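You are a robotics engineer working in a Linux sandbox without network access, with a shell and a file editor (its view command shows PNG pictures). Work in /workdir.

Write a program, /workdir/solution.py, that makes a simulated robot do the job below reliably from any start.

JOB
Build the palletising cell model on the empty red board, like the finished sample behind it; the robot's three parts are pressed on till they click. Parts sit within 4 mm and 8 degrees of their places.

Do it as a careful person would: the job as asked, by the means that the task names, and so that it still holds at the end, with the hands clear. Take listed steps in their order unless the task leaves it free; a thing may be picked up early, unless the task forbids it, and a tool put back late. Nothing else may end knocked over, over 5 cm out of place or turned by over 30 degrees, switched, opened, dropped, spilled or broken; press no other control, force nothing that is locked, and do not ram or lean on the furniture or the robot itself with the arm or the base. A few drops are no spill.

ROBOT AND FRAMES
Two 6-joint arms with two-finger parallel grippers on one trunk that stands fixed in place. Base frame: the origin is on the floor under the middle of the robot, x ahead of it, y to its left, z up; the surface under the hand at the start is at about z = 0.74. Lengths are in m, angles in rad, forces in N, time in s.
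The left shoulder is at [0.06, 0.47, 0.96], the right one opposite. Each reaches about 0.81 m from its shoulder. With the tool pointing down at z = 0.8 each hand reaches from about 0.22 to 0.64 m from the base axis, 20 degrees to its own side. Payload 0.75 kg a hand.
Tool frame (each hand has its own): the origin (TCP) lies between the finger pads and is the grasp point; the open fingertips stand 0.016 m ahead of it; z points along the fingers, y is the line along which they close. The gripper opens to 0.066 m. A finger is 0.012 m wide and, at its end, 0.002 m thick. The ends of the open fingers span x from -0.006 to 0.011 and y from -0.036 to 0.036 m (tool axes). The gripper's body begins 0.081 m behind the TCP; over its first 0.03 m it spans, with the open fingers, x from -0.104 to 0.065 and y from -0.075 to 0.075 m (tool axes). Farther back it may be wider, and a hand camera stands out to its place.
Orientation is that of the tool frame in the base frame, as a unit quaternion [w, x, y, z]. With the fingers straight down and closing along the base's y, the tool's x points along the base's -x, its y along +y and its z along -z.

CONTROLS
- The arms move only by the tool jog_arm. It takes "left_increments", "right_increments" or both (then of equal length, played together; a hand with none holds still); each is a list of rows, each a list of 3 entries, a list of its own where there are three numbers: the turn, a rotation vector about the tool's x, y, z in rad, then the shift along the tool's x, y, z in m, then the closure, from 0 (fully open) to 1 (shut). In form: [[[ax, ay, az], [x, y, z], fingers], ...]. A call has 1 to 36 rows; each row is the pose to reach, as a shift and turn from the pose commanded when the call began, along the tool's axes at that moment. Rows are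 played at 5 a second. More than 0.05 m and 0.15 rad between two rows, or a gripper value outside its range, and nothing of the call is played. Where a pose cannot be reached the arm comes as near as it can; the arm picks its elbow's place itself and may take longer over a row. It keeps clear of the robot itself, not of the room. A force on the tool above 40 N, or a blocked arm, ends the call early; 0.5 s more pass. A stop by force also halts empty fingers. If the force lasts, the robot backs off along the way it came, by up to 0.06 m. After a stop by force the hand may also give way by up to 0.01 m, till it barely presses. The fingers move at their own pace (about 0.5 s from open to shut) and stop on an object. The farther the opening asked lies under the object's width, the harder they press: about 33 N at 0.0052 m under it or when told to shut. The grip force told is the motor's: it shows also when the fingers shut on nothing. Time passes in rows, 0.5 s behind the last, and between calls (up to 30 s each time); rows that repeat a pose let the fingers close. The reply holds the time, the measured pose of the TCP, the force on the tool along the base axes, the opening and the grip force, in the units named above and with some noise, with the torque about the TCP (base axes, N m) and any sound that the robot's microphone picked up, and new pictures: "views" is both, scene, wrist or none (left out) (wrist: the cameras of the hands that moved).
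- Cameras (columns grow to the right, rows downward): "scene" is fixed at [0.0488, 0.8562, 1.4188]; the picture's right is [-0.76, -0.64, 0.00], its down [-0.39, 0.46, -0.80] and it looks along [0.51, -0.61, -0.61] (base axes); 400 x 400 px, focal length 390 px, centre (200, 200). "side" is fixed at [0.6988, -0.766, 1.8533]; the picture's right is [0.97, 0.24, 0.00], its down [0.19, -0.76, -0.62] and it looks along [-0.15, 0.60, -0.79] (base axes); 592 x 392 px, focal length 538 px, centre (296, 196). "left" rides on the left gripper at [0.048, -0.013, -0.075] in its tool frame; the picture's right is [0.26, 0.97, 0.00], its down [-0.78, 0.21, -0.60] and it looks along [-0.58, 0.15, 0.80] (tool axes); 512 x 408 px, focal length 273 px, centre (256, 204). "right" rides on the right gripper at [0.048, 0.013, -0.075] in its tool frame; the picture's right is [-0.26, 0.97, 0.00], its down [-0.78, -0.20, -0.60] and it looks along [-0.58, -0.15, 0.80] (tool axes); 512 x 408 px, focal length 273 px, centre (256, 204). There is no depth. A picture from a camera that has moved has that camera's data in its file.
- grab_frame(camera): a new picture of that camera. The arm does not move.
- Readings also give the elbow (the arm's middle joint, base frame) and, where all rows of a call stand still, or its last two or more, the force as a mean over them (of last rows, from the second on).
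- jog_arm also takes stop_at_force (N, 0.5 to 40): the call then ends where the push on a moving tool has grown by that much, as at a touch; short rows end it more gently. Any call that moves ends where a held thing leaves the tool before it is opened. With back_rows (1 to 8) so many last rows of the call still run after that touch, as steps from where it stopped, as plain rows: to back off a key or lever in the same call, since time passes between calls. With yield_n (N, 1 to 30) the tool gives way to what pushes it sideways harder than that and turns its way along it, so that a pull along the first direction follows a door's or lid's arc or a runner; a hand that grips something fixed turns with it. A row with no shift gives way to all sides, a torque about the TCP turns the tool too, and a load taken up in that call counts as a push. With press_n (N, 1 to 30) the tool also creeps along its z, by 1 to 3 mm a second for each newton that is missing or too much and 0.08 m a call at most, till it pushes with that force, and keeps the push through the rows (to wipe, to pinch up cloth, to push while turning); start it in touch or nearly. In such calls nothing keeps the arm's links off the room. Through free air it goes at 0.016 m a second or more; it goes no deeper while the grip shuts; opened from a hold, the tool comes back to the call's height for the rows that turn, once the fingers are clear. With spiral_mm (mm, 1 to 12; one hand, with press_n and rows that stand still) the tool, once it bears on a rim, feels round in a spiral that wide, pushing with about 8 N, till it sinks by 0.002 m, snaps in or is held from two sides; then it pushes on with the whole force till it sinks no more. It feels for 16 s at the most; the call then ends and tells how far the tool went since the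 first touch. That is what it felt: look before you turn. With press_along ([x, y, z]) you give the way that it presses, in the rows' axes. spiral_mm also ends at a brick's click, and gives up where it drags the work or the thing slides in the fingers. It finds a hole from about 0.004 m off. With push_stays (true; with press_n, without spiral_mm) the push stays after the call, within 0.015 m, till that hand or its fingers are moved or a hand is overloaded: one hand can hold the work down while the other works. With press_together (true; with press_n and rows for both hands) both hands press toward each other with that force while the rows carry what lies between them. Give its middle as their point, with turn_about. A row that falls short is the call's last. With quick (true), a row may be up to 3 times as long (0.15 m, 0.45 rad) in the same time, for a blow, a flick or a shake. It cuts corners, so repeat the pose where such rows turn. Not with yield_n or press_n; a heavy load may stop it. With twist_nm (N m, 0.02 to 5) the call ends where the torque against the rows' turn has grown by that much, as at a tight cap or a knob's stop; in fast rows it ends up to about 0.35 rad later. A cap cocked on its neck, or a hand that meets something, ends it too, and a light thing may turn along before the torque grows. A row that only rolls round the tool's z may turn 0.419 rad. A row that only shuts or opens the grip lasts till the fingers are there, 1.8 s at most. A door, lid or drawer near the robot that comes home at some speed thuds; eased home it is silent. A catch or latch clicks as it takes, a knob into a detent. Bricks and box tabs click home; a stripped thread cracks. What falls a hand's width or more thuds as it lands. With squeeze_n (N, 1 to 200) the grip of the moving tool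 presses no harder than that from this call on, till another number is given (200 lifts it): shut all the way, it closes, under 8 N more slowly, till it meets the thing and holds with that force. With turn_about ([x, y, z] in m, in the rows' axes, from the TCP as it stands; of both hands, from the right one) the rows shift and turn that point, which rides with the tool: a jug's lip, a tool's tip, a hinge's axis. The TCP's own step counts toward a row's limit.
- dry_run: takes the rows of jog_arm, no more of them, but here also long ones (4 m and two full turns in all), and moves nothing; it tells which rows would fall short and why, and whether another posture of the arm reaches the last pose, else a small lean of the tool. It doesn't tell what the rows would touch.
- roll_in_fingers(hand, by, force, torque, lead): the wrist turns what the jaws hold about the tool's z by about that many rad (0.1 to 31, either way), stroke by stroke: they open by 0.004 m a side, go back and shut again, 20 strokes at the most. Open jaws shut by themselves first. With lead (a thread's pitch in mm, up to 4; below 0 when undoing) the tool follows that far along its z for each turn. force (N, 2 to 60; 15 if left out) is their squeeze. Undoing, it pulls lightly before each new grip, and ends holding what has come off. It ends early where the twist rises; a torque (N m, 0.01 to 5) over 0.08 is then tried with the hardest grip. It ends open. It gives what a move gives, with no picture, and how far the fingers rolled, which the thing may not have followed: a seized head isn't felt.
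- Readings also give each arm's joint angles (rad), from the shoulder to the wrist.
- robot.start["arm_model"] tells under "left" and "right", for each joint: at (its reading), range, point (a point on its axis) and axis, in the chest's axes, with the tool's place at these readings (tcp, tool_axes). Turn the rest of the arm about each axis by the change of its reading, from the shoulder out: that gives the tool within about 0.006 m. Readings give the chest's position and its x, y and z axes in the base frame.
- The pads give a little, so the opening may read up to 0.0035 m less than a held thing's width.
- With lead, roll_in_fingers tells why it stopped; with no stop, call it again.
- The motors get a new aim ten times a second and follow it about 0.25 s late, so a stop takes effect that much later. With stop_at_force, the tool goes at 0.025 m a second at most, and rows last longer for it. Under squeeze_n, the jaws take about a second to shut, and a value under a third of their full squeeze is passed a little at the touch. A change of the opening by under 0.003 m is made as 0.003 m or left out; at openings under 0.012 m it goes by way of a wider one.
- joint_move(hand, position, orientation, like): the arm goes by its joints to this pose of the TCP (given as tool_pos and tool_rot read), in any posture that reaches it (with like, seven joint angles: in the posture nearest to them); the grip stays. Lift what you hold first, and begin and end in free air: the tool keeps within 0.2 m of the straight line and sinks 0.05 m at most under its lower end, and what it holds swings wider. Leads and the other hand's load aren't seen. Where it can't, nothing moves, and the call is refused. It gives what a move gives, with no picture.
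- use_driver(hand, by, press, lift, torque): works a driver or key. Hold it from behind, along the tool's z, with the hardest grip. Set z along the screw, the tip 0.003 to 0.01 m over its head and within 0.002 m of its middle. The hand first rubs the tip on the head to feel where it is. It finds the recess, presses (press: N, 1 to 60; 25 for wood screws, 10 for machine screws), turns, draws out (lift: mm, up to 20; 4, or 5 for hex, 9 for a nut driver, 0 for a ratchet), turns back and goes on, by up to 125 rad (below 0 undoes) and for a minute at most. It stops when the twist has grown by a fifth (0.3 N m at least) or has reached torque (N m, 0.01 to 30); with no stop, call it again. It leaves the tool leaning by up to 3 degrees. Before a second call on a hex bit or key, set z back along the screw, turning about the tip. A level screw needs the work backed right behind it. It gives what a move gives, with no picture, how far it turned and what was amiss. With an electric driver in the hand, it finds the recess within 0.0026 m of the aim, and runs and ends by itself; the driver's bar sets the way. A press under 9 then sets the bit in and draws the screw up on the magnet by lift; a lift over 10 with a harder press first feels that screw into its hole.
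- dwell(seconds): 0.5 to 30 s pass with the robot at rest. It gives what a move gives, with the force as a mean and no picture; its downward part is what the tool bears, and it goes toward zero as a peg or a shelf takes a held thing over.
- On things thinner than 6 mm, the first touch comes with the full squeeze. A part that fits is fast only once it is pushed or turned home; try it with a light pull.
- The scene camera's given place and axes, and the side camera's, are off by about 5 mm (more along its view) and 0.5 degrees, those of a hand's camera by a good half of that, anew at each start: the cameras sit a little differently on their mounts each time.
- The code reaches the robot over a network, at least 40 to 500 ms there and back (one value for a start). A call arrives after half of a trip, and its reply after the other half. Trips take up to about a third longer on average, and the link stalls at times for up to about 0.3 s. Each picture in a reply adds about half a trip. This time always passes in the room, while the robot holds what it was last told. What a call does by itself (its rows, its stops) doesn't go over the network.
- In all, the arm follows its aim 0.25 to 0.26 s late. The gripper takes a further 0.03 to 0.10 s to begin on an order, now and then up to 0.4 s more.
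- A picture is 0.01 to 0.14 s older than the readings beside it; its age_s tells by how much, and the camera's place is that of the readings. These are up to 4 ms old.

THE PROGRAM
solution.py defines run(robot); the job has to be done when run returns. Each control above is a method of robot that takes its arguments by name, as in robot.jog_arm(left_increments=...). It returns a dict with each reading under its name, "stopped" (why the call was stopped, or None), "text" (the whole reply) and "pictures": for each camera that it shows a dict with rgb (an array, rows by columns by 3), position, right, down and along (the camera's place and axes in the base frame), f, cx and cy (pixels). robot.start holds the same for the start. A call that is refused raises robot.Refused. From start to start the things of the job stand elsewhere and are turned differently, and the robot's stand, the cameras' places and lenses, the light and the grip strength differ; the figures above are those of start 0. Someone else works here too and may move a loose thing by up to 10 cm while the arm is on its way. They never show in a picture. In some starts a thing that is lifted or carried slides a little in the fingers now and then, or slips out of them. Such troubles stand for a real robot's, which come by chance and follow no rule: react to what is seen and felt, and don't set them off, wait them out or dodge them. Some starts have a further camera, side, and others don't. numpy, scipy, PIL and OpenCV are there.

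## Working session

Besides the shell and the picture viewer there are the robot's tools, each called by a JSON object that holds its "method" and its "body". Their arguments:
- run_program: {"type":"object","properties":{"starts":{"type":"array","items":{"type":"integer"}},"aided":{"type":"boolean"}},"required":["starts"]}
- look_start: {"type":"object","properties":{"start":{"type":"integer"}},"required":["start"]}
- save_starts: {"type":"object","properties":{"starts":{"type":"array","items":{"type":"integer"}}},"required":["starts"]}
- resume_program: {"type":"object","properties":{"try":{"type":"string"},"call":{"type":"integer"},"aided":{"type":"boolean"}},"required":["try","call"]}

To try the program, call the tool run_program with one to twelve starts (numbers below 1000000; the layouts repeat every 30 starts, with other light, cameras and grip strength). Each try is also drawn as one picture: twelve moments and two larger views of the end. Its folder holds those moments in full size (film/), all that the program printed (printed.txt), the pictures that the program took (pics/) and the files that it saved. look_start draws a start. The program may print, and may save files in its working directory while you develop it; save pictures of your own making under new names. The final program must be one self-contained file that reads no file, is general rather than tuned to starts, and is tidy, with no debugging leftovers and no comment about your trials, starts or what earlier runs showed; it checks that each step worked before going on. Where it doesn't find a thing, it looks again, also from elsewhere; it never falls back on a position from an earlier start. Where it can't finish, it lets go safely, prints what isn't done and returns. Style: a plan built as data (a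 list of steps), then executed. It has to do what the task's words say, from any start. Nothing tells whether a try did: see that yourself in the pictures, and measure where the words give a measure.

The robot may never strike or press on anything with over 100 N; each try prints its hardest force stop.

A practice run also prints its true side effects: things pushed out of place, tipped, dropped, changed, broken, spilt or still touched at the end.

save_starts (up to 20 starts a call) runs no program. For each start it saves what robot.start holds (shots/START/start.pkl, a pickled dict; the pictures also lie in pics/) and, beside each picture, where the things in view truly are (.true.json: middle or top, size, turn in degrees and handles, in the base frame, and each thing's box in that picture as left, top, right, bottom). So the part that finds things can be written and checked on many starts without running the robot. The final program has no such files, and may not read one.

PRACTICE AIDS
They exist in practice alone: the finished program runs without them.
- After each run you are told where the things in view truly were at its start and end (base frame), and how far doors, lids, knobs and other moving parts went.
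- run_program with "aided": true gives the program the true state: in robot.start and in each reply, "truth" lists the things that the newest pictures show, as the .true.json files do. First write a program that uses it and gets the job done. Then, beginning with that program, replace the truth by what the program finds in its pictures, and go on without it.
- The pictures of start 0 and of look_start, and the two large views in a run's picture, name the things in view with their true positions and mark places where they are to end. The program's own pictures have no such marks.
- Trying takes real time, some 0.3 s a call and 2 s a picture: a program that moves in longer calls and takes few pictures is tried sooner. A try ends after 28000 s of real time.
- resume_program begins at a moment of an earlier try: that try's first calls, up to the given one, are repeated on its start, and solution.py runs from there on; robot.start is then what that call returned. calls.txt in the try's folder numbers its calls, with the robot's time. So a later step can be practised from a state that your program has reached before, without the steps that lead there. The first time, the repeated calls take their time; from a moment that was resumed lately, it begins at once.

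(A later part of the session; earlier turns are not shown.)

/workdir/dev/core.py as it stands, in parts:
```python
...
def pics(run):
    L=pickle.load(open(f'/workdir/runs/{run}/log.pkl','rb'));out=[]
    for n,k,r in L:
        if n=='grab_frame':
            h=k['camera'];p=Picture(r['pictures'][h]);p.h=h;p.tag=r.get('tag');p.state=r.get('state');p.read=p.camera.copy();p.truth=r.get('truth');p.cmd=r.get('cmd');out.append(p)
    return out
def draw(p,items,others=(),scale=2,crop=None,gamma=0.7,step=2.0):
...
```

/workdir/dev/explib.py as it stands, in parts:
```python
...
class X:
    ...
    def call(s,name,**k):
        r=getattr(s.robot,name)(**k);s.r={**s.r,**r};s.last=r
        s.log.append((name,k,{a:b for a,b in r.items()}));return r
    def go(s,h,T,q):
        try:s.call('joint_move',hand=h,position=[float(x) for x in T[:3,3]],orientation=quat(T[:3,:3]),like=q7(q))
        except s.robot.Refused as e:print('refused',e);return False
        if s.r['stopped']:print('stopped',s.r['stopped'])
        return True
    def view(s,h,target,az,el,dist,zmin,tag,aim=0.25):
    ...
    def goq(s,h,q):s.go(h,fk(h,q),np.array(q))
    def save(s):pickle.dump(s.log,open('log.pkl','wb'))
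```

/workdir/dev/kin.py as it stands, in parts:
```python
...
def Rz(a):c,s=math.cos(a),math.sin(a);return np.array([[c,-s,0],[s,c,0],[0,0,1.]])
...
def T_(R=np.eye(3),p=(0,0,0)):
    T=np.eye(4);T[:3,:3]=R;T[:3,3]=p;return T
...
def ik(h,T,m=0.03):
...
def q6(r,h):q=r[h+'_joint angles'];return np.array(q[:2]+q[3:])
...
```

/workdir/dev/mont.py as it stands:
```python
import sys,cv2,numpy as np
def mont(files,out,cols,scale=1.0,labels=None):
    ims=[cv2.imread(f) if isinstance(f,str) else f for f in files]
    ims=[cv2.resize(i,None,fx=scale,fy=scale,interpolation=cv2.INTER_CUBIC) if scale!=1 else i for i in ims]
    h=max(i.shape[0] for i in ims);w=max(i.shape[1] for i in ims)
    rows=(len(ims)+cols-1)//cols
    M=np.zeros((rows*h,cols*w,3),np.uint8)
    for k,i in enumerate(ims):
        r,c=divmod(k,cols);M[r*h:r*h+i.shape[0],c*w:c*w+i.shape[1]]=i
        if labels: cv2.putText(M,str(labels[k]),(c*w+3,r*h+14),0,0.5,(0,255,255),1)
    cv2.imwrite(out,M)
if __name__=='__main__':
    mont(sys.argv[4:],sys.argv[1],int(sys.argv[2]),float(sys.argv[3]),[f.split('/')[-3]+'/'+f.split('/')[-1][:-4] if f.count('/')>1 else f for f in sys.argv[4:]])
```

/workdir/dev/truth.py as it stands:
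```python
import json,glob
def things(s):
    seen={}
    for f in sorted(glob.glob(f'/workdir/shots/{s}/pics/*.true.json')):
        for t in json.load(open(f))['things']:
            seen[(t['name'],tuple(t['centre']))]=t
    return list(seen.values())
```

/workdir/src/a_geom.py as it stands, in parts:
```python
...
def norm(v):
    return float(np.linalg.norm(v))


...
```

View /workdir/start0/pics/000_scene.png

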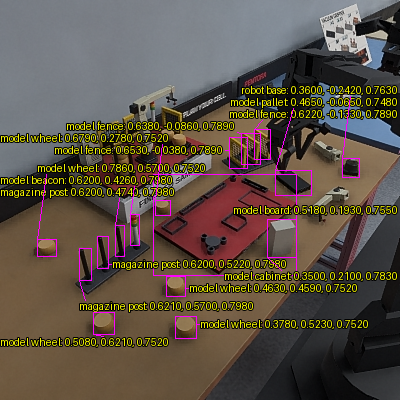

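View /workdir/start0/pics/000_side.png

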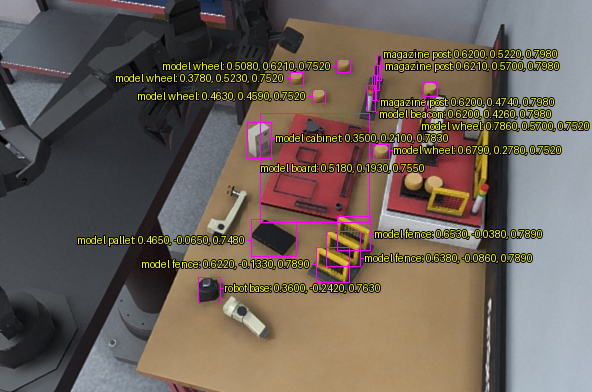

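View /workdir/view/fore.png

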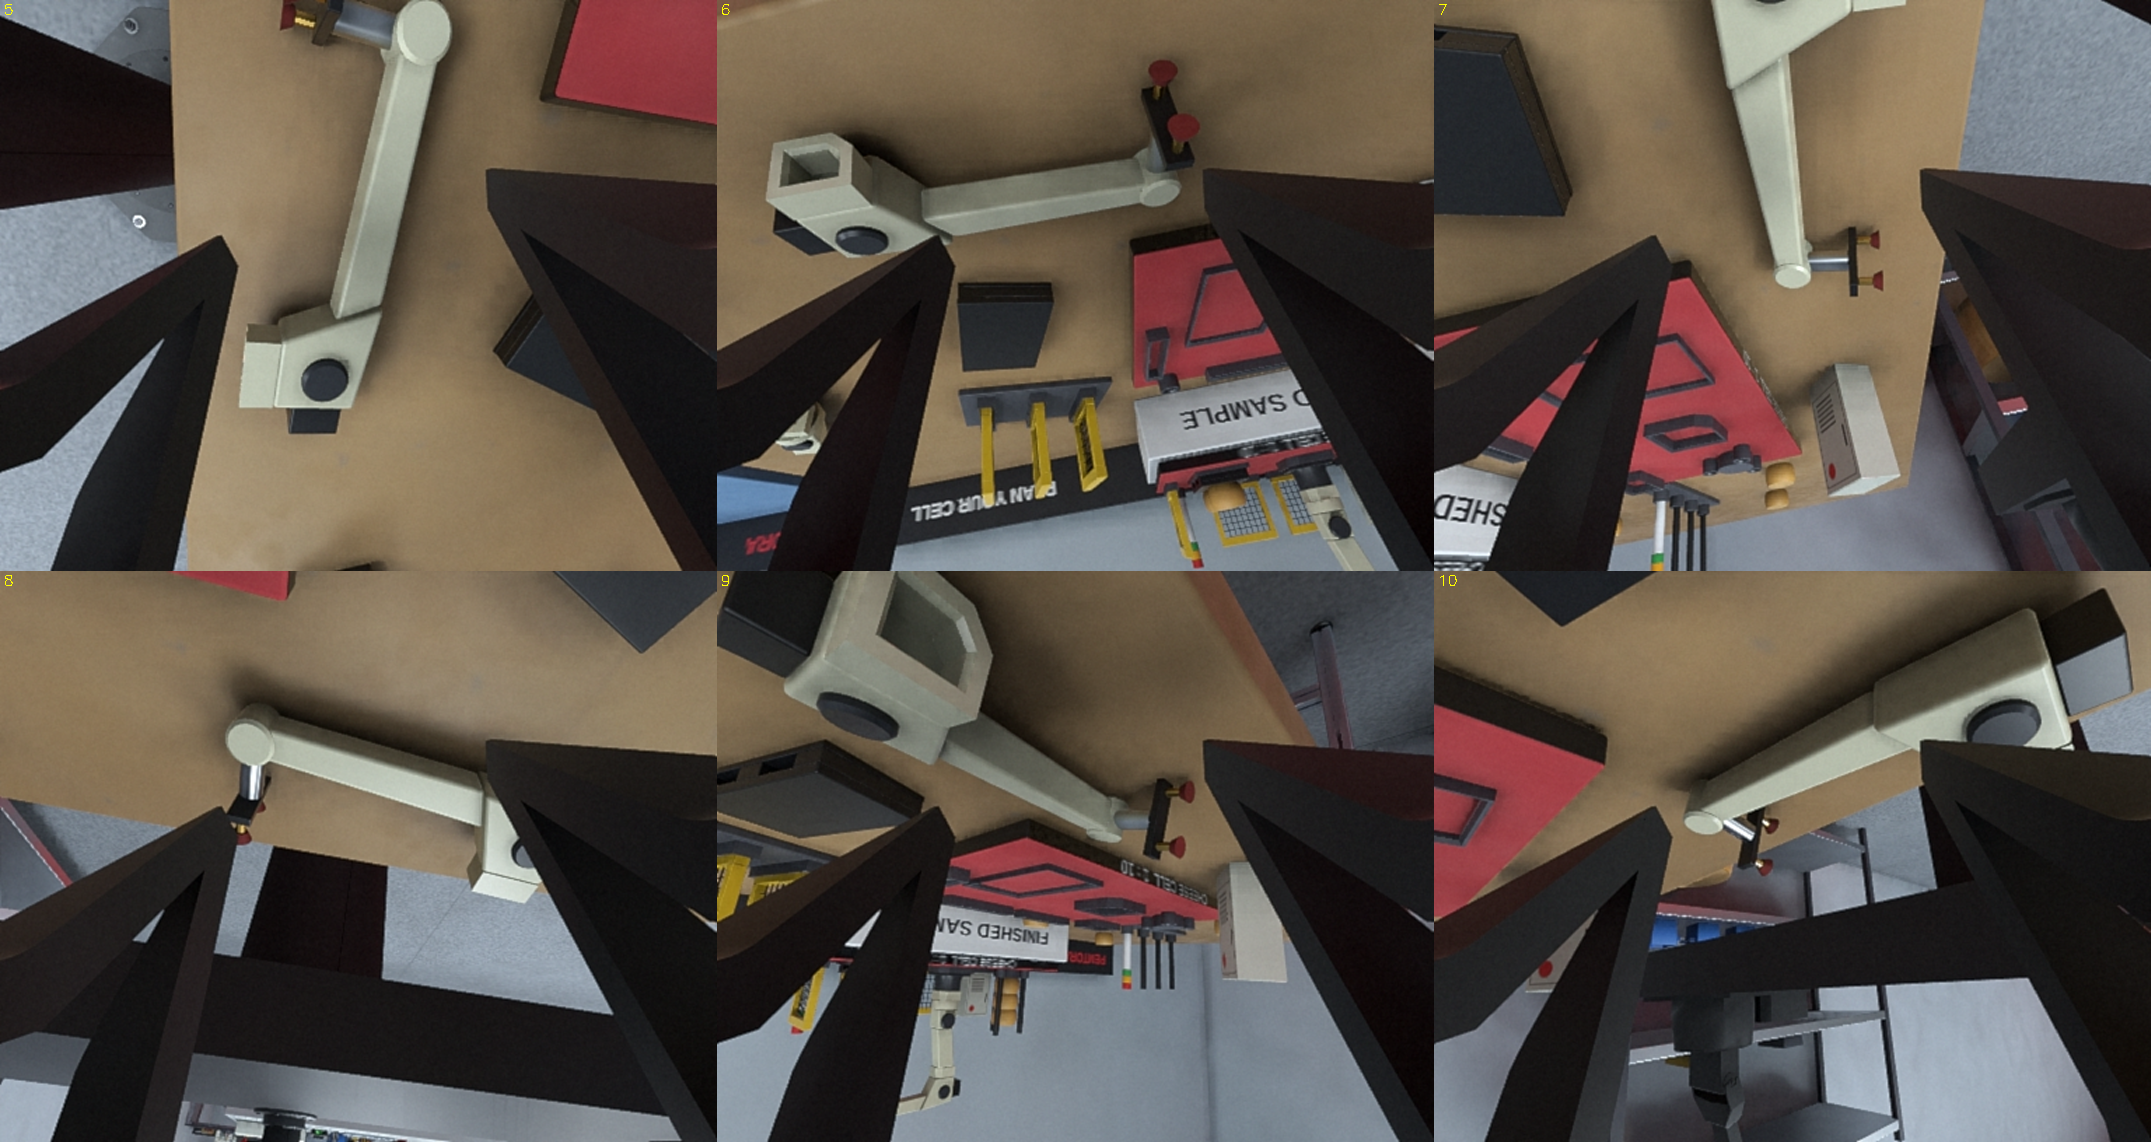

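View /workdir/view/upper.png

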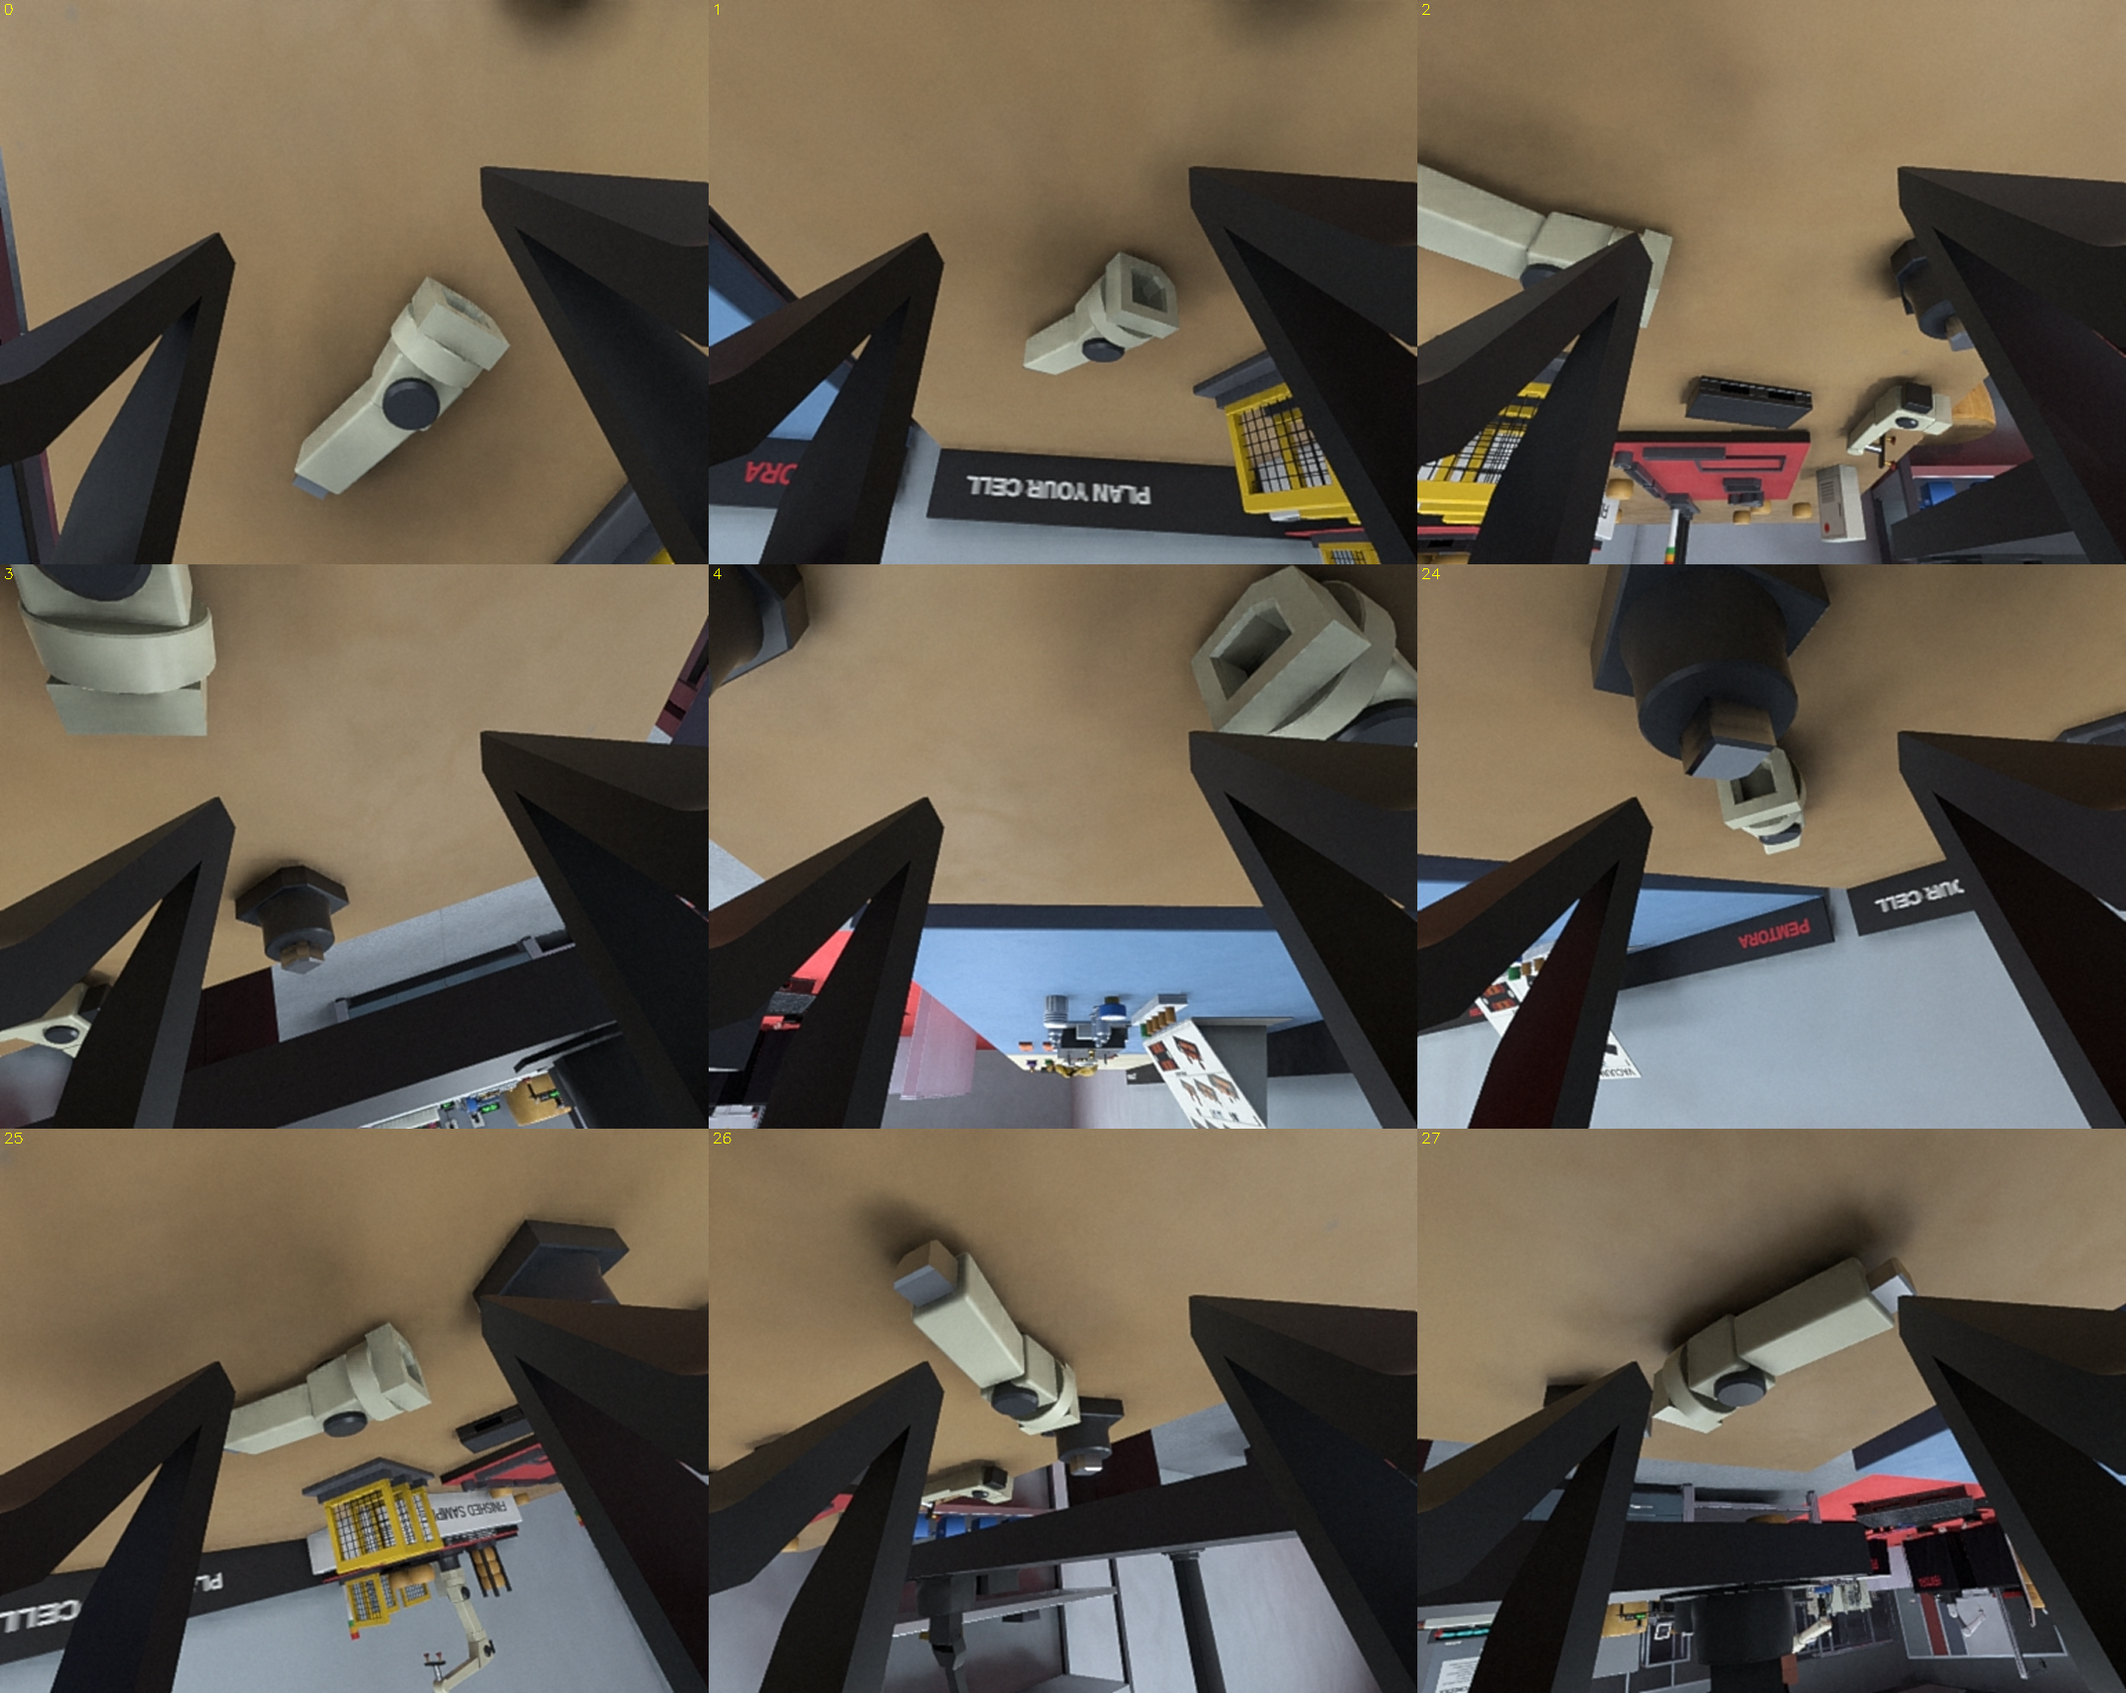

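View /workdir/view/base.png

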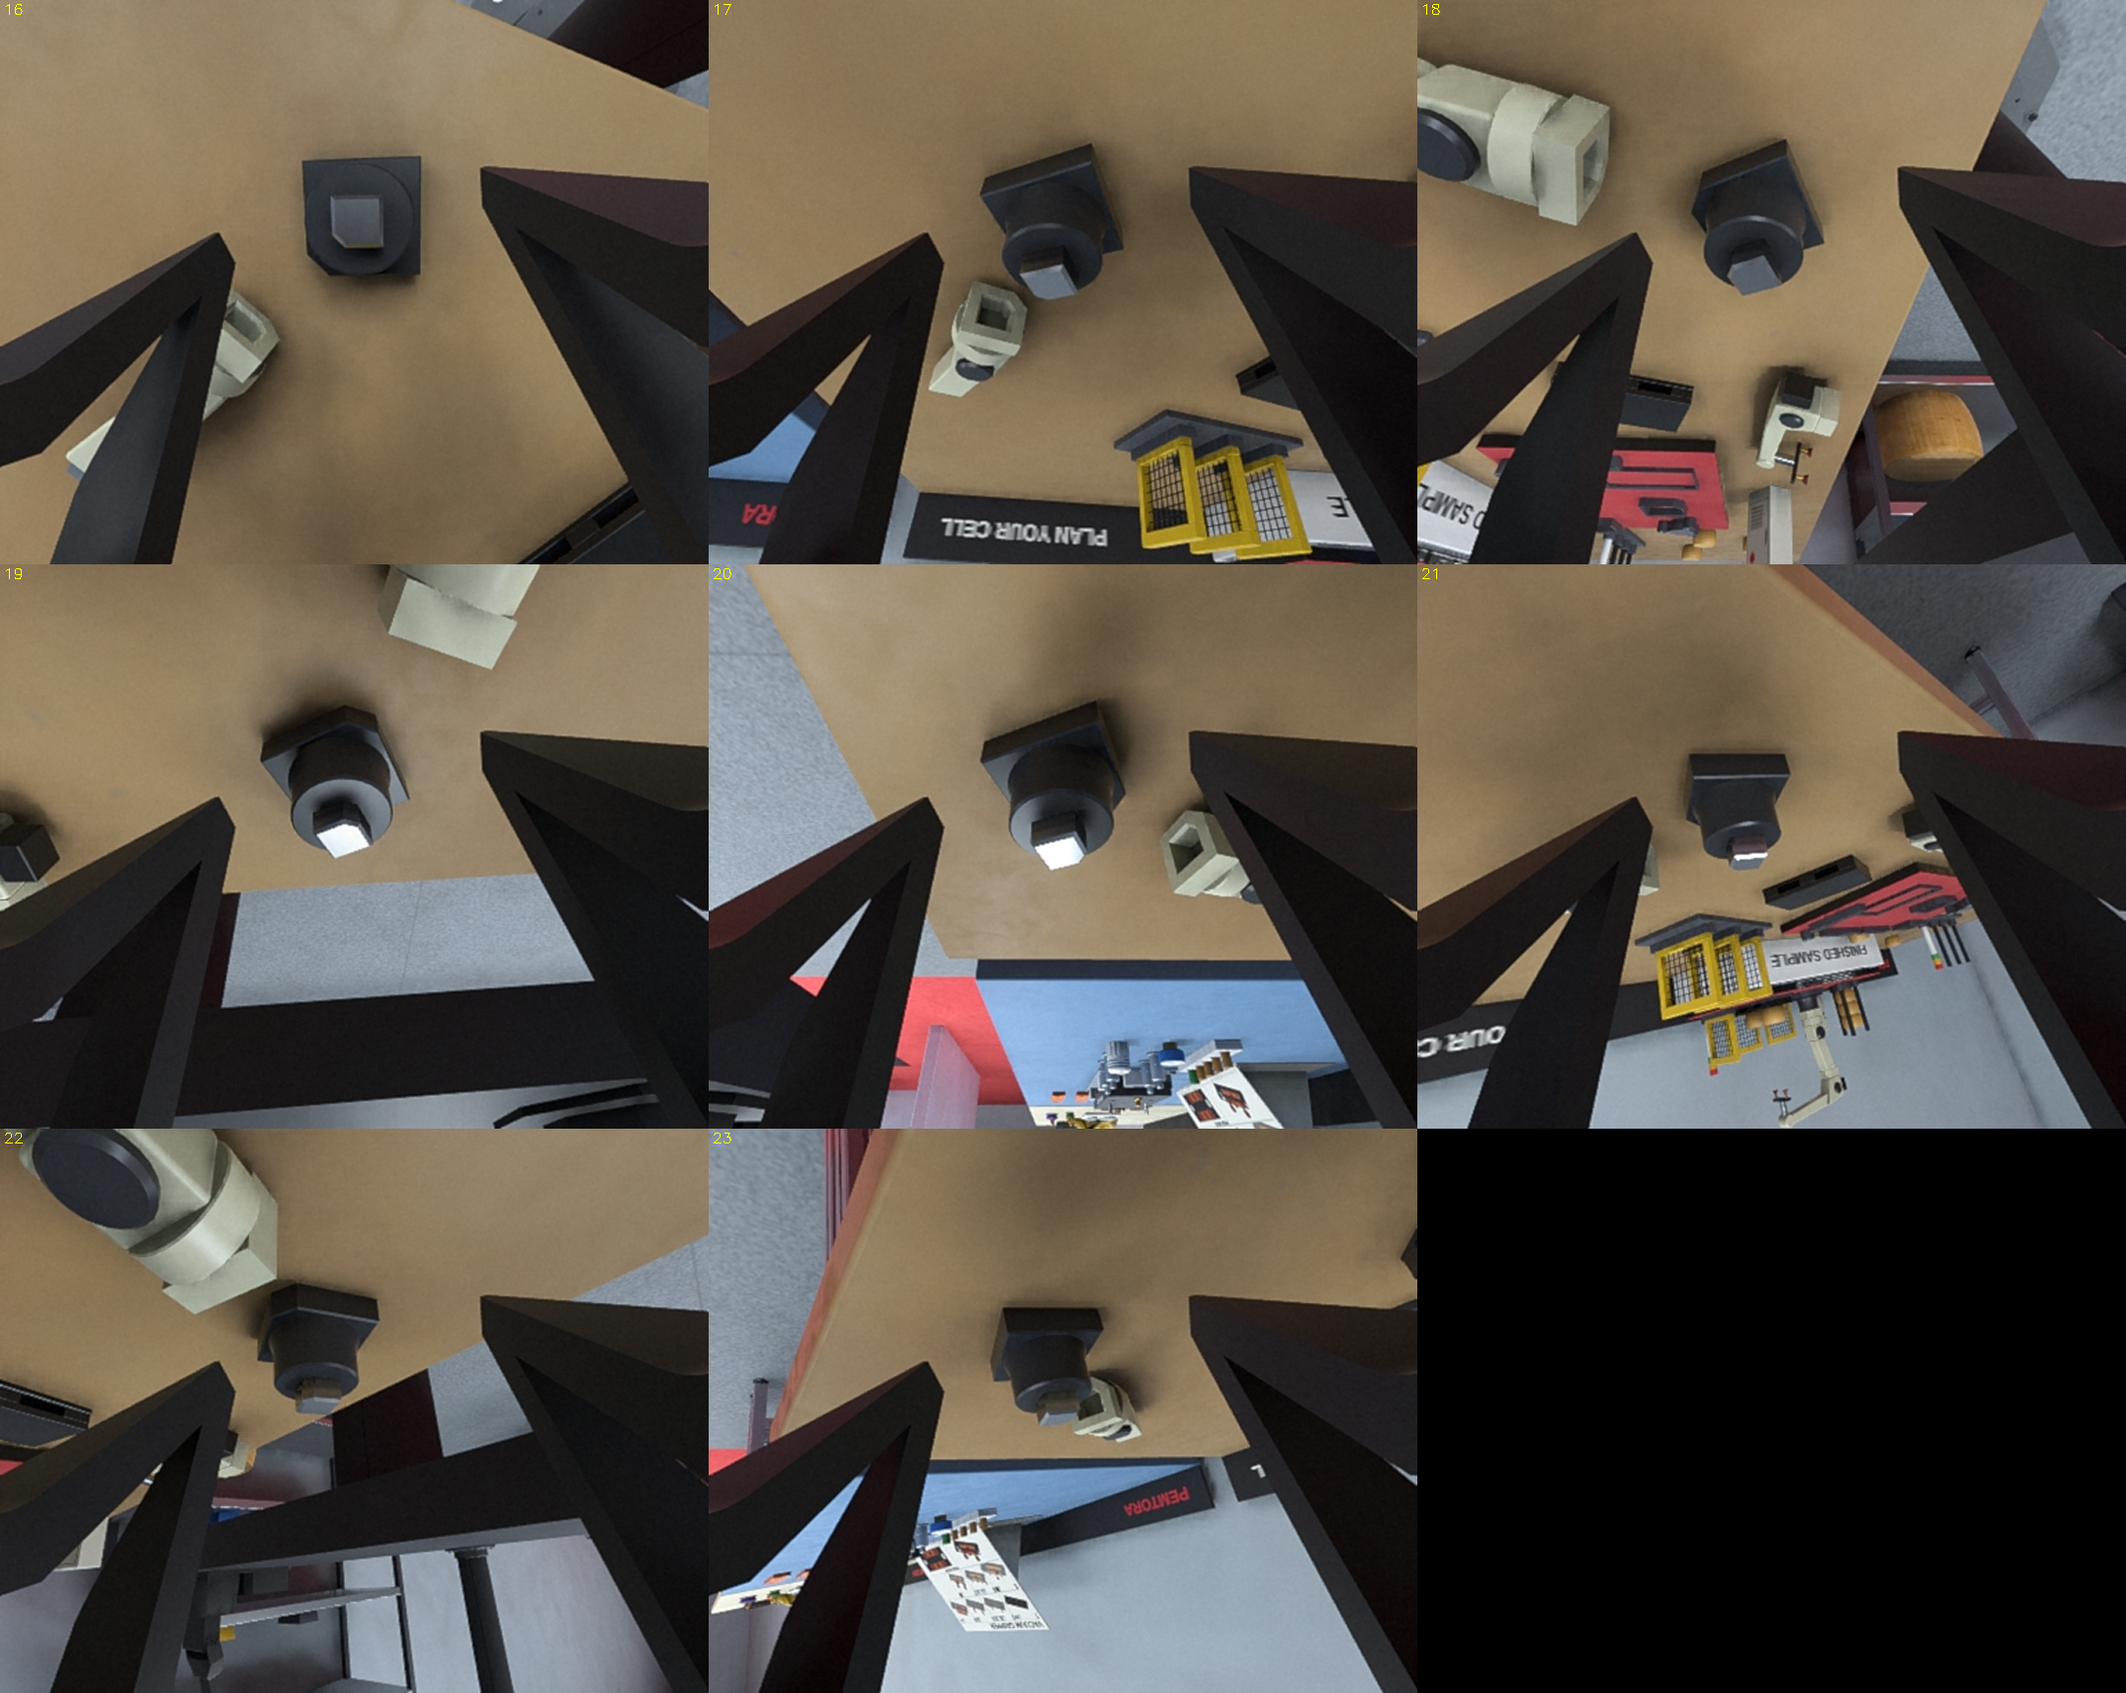

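```bash
cd /workdir/dev; export OMP_NUM_THREADS=1 OPENBLAS_NUM_THREADS=1; cat exp2.py; python -c "
from core import *
S=pics('005_start0')
mont([draw(S[i],[],scale=1.5) for i in range(26,31)],'/workdir/view/a.png',3,labels=list(range(26,31)))
import truth
for t in truth.things(0):print(t)
"
```

```text
def run(robot):
    x=X(robot)
    x.goq('left',[0,-0.3,1.6,0,1.6,0])
    V=[(180,89),(180,50),(270,50),(0,50),(90,50),(225,30),(315,30),(135,30)]
    for az,el in V:x.view('right',[0.36,-0.242,.765],az,el,.14,.805,'base',0.15)
    for az,el in [(150,25),(225,30),(315,30),(30,35)]:x.view('right',[0.455,-0.295,.76],az,el,.15,.8,'upper',.15)
    x.goq('right',[0.6,0.0,1.4,0,1.6,0])
    for az,el in [(180,40),(250,30),(160,60)]:x.view('right',[0.465,-0.065,.75],az,el,.15,.80,'pallet')
    x.goq('right',[0.6,0.0,1.4,0,1.6,0])
    for az,el in [(250,25),(170,35),(280,40),(252,45)]:x.view('right',[0.622,-0.133,.79],az,el,.17,.85,'fence',.15)
    x.goq('right',[0.6,0.0,1.4,0,1.6,0])
    x.goq('right',[0,-0.3,1.6,0,1.6,0])
    for az,el in [(180,30),(140,40),(100,50),(200,45)]:x.view('left',[0.62,0.47,.80],az,el,.19,.87,'rack',.15)
    x.goq('left',[0,-0.1,1.4,0,1.6,0])
    for az,el in [(180,89),(180,30),(90,40)]:x.view('left',[0.378,0.523,.752],az,el,.14,.79,'wheel',.15)
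    x.goq('left',[0.5,-0.1,1.4,0,1.6,0])
    for az,el in [(325,45),(145,45),(55,45)]:x.view('left',[0.35,0.21,.79],az,el,.17,.85,'cab',.15)
    x.save()
{'name': 'model board', 'centre': [0.518, 0.193, 0.755], 'size': [0.34, 0.22, 0.03], 'yaw': -92.0, 'tilt': 0, 'foot_top_z': [0.74, 0.77], 'box': [260, 113, 369, 222]}
{'name': 'magazine post', 'centre': [0.621, 0.57, 0.798], 'size': [0.01, 0.01, 0.1], 'yaw': -90.0, 'tilt': 0, 'foot_top_z': [0.748, 0.848], 'box': [377, 55, 381, 80]}
{'name': 'model fence', 'centre': [0.653, -0.038, 0.789], 'size': [0.078, 0.009, 0.082], 'yaw': -18.0, 'tilt': 0, 'foot_top_z': [0.748, 0.83], 'box': [337, 216, 370, 250]}
{'name': 'magazine post', 'centre': [0.62, 0.522, 0.798], 'size': [0.01, 0.01, 0.1], 'yaw': -90.0, 'tilt': 0, 'foot_top_z': [0.748, 0.848], 'box': [374, 65, 379, 90]}
{'name': 'model fence', 'centre': [0.638, -0.086, 0.789], 'size': [0.078, 0.009, 0.082], 'yaw': -18.0, 'tilt': 0, 'foot_top_z': [0.748, 0.83], 'box': [326, 231, 360, 266]}
{'name': 'magazine post', 'centre': [0.62, 0.474, 0.798], 'size': [0.01, 0.01, 0.1], 'yaw': -90.0, 'tilt': 0, 'foot_top_z': [0.748, 0.848], 'box': [372, 75, 376, 100]}
{'name': 'model fence', 'centre': [0.622, -0.133, 0.789], 'size': [0.078, 0.009, 0.082], 'yaw': -18.0, 'tilt': 0, 'foot_top_z': [0.748, 0.83], 'box': [316, 247, 349, 282]}
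{'name': 'model beacon', 'centre': [0.62, 0.426, 0.798], 'size': [0.015, 0.015, 0.1], 'yaw': -90.0, 'tilt': 0, 'foot_top_z': [0.748, 0.848], 'box': [367, 85, 375, 111]}
{'name': 'model pallet', 'centre': [0.465, -0.065, 0.748], 'size': [0.056, 0.096, 0.016], 'yaw': -111.0, 'tilt': 0, 'foot_top_z': [0.74, 0.756], 'box': [251, 219, 296, 256]}
{'name': 'model cabinet', 'centre': [0.35, 0.21, 0.783], 'size': [0.05, 0.032, 0.086], 'yaw': 55.0, 'tilt': 0, 'foot_top_z': [0.74, 0.826], 'box': [247, 122, 271, 158]}
{'name': 'model wheel', 'centre': [0.463, 0.459, 0.752], 'size': [0.041, 0.041, 0.024], 'yaw': 120.0, 'tilt': 0, 'foot_top_z': [0.74, 0.764], 'box': [312, 89, 325, 103]}
{'name': 'model wheel', 'centre': [0.786, 0.57, 0.752], 'size': [0.041, 0.041, 0.024], 'yaw': -126.0, 'tilt': 0, 'foot_top_z': [0.74, 0.764], 'box': [423, 82, 437, 96]}
{'name': 'model wheel', 'centre': [0.679, 0.278, 0.752], 'size': [0.041, 0.041, 0.024], 'yaw': 33.0, 'tilt': 0, 'foot_top_z': [0.74, 0.764], 'box': [373, 144, 389, 159]}
{'name': 'model wheel', 'centre': [0.508, 0.621, 0.752], 'size': [0.041, 0.041, 0.024], 'yaw': -104.0, 'tilt': 0, 'foot_top_z': [0.74, 0.764], 'box': [337, 59, 350, 72]}
{'name': 'model wheel', 'centre': [0.378, 0.523, 0.752], 'size': [0.041, 0.041, 0.024], 'yaw': 44.0, 'tilt': 0, 'foot_top_z': [0.74, 0.764], 'box': [290, 72, 303, 85]}
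{'name': 'robot base', 'centre': [0.36, -0.242, 0.763], 'size': [0.046, 0.046, 0.047], 'yaw': 24.0, 'tilt': 0, 'foot_top_z': [0.74, 0.787], 'box': [198, 277, 220, 303]}
```

View /workdir/view/a.png

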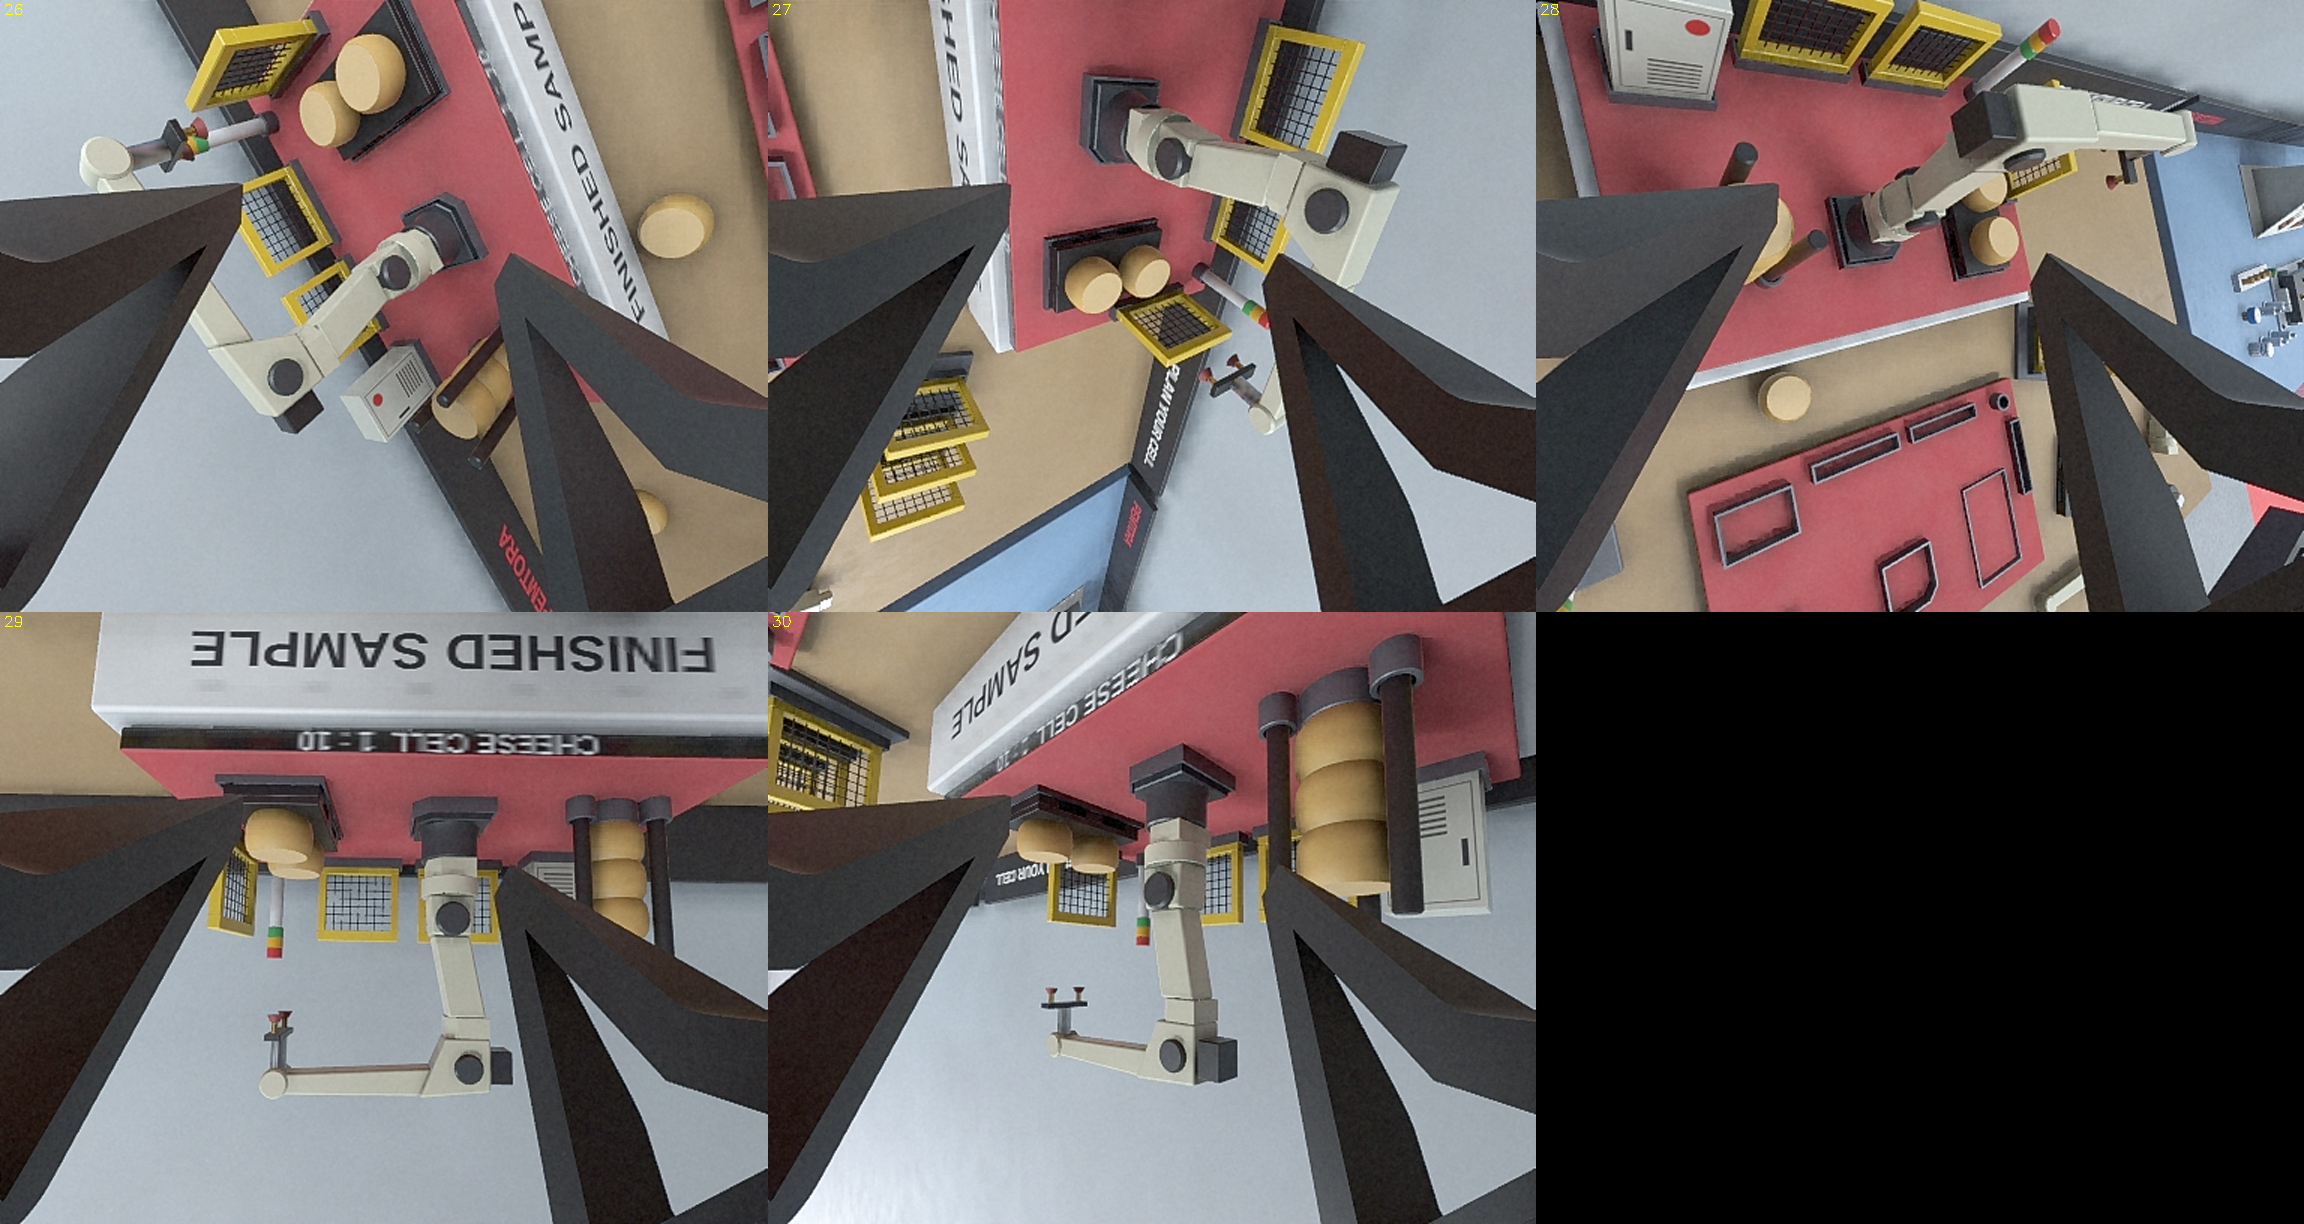

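```bash
cd /workdir; cat > dev/exp4.py <<'E'
def grab(x,h,tag):
    x.call('grab_frame',camera=h);x.log[-1][2]['tag']=tag;x.log[-1][2]['state']={k:v for k,v in x.r.items() if k not in('pictures','text','truth')}
def run(robot):
    x=X(robot)
    for h,q in(('left',[0,0.1,1.3,0,0.3,0]),('right',[0,0.1,1.3,0,0.3,0])):
        x.goq(h,q)
        for c in(0,.2,.4,.6,.8,1):
            x.call('jog_arm',**{h+'_increments':[[[0,0,0],[0,0,0],c]]*3},views='none');grab(x,h,'fing');print(h,c,x.r[h+'_width'],x.r[h+'_gripper_force'])
        x.call('jog_arm',**{h+'_increments':[[[0,0,0],[0,0,0],0]]*3},views='none')
    # left gripper held level, pointing to the right; the right camera looks at it
    x.goq('right',[0.3,-0.3,1.6,0,1.3,0])
    for roll in(0,90,180,270):
        z=unit_([0.5,-1,0]);xx=np.array([0,0,1.]);R=np.array([xx,np.cross(z,xx),z]).T@Rz(np.radians(roll))
        T=T_(R,[0.42,0.05,1.05]);qs=ik('left',T,0.05)
        if not qs:print('no',roll);continue
        q=min(qs,key=lambda q:np.abs(q-q6(x.r,'left')).sum());x.go('left',T,q)
        c=T[:3,3]-0.05*z
        for az,el,d in((-63,75,.2),(-40,35,.25)):
            x.view('right',c,az,el,d,1.12,'hand',0.3)
        x.goq('right',[0.3,-0.3,1.6,0,1.3,0])
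    x.save()
def unit_(v):v=np.array(v,float);return v/np.linalg.norm(v)
E
cat dev/kin.py dev/explib.py dev/exp4.py > solution.py
```

```text
(no output)
```

{"method": "run_program", "body": {"starts": [0]}}

```text
start 0: the program ran to its end; ended at 41 s after 37 calls; force stops 0; side effects: none; picture: runs/009_start0/film.png
truly, at the start (base frame, m): model board middle [0.518, 0.193, 0.755], turned -92.0 degrees; magazine post middle [0.621, 0.57, 0.798], turned -90.0 degrees; model fence middle [0.653, -0.038, 0.789], turned -18.0 degrees; magazine post middle [0.62, 0.522, 0.798], turned -90.0 degrees; model fence middle [0.638, -0.086, 0.789], turned -18.0 degrees; magazine post middle [0.62, 0.474, 0.798], turned -90.0 degrees; model fence middle [0.622, -0.133, 0.789], turned -18.0 degrees; model beacon middle [0.62, 0.426, 0.798], turned -90.0 degrees; model pallet middle [0.465, -0.065, 0.748], turned -111.0 degrees; model cabinet middle [0.35, 0.21, 0.783], turned 55.0 degrees; model wheel middle [0.463, 0.459, 0.752], turned 120.0 degrees; model wheel middle [0.786, 0.57, 0.752], turned -126.0 degrees; model wheel middle [0.679, 0.278, 0.752], turned 33.0 degrees; model wheel middle [0.508, 0.621, 0.752], turned -104.0 degrees; model wheel middle [0.378, 0.523, 0.752], turned 44.0 degrees; robot base middle [0.36, -0.242, 0.763], turned 24.0 degrees
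truly, at the end (base frame, m): model board middle [0.518, 0.193, 0.755], turned -92.0 degrees; magazine post middle [0.621, 0.57, 0.798], turned -90.0 degrees; model fence middle [0.653, -0.038, 0.789], turned -18.0 degrees; magazine post middle [0.62, 0.522, 0.798], turned -90.0 degrees; model fence middle [0.638, -0.086, 0.789], turned -18.0 degrees; magazine post middle [0.62, 0.474, 0.798], turned -90.0 degrees; model fence middle [0.622, -0.133, 0.789], turned -18.0 degrees; model beacon middle [0.62, 0.426, 0.798], turned -90.0 degrees; model pallet middle [0.465, -0.065, 0.748], turned -111.0 degrees; model cabinet middle [0.35, 0.21, 0.783], turned 55.0 degrees; model wheel middle [0.463, 0.459, 0.752], turned 120.0 degrees; model wheel middle [0.786, 0.57, 0.752], turned -126.0 degrees; model wheel middle [0.679, 0.278, 0.752], turned 33.0 degrees; model wheel middle [0.508, 0.621, 0.752], turned -104.0 degrees; model wheel middle [0.378, 0.523, 0.752], turned 44.0 degrees; robot base middle [0.36, -0.242, 0.763], turned 24.0 degrees
left 0 0.066 0.1
left 0.2 0.053 0.0
left 0.4 0.04 0.0
left 0.6 0.026 0.1
left 0.8 0.013 0.0
left 1 0.0 25.5
right 0 0.066 0.0
right 0.2 0.053 0.0
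right 0.4 0.04 0.0
right 0.6 0.026 0.1
right 0.8 0.013 0.0
right 1 0.0 25.6
no view hand -63 75 0.29000000000000004
no view hand -40 35 0.33999999999999997
no view hand -63 75 0.29000000000000004
no view hand -40 35 0.33999999999999997
no view hand -63 75 0.29000000000000004
no view hand -40 35 0.33999999999999997
no view hand -63 75 0.29000000000000004
no view hand -40 35 0.33999999999999997
```

```bash
cd /workdir; cat > dev/exp5.py <<'E'
def run(robot):
    x=X(robot)
    x.goq('right',[0.0,-0.3,1.6,0,1.3,0])
    for roll in(0,90,180):
        z=unit_([0.5,-1,0]);xx=np.array([0,0,1.]);R=np.array([xx,np.cross(z,xx),z]).T@Rz(np.radians(roll))
        T=T_(R,[0.36,0.0,0.98]);qs=ik('left',T,0.05)
        if not qs:print('no',roll);continue
        q=min(qs,key=lambda q:np.abs(q-q6(x.r,'left')).sum());x.go('left',T,q)
        c=T[:3,3]-0.05*z
        for az,el,d in((-63,50,.2),(-130,30,.22),(-140,0,.25)):
            x.view('right',c,az,el,d,0.86,'hand',0.3)
        x.goq('right',[0.0,-0.3,1.6,0,1.3,0])
    x.save()
def unit_(v):v=np.array(v,float);return v/np.linalg.norm(v)
E
cat dev/kin.py dev/explib.py dev/exp5.py > solution.py; cd dev; python -c "
from core import *
S=pics('009_start0')
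mont([draw(S[i],[],scale=1,gamma=.5) for i in range(12)],'/workdir/view/a.png',4,labels=list(range(12)))
"
```

```text
(no output)
```

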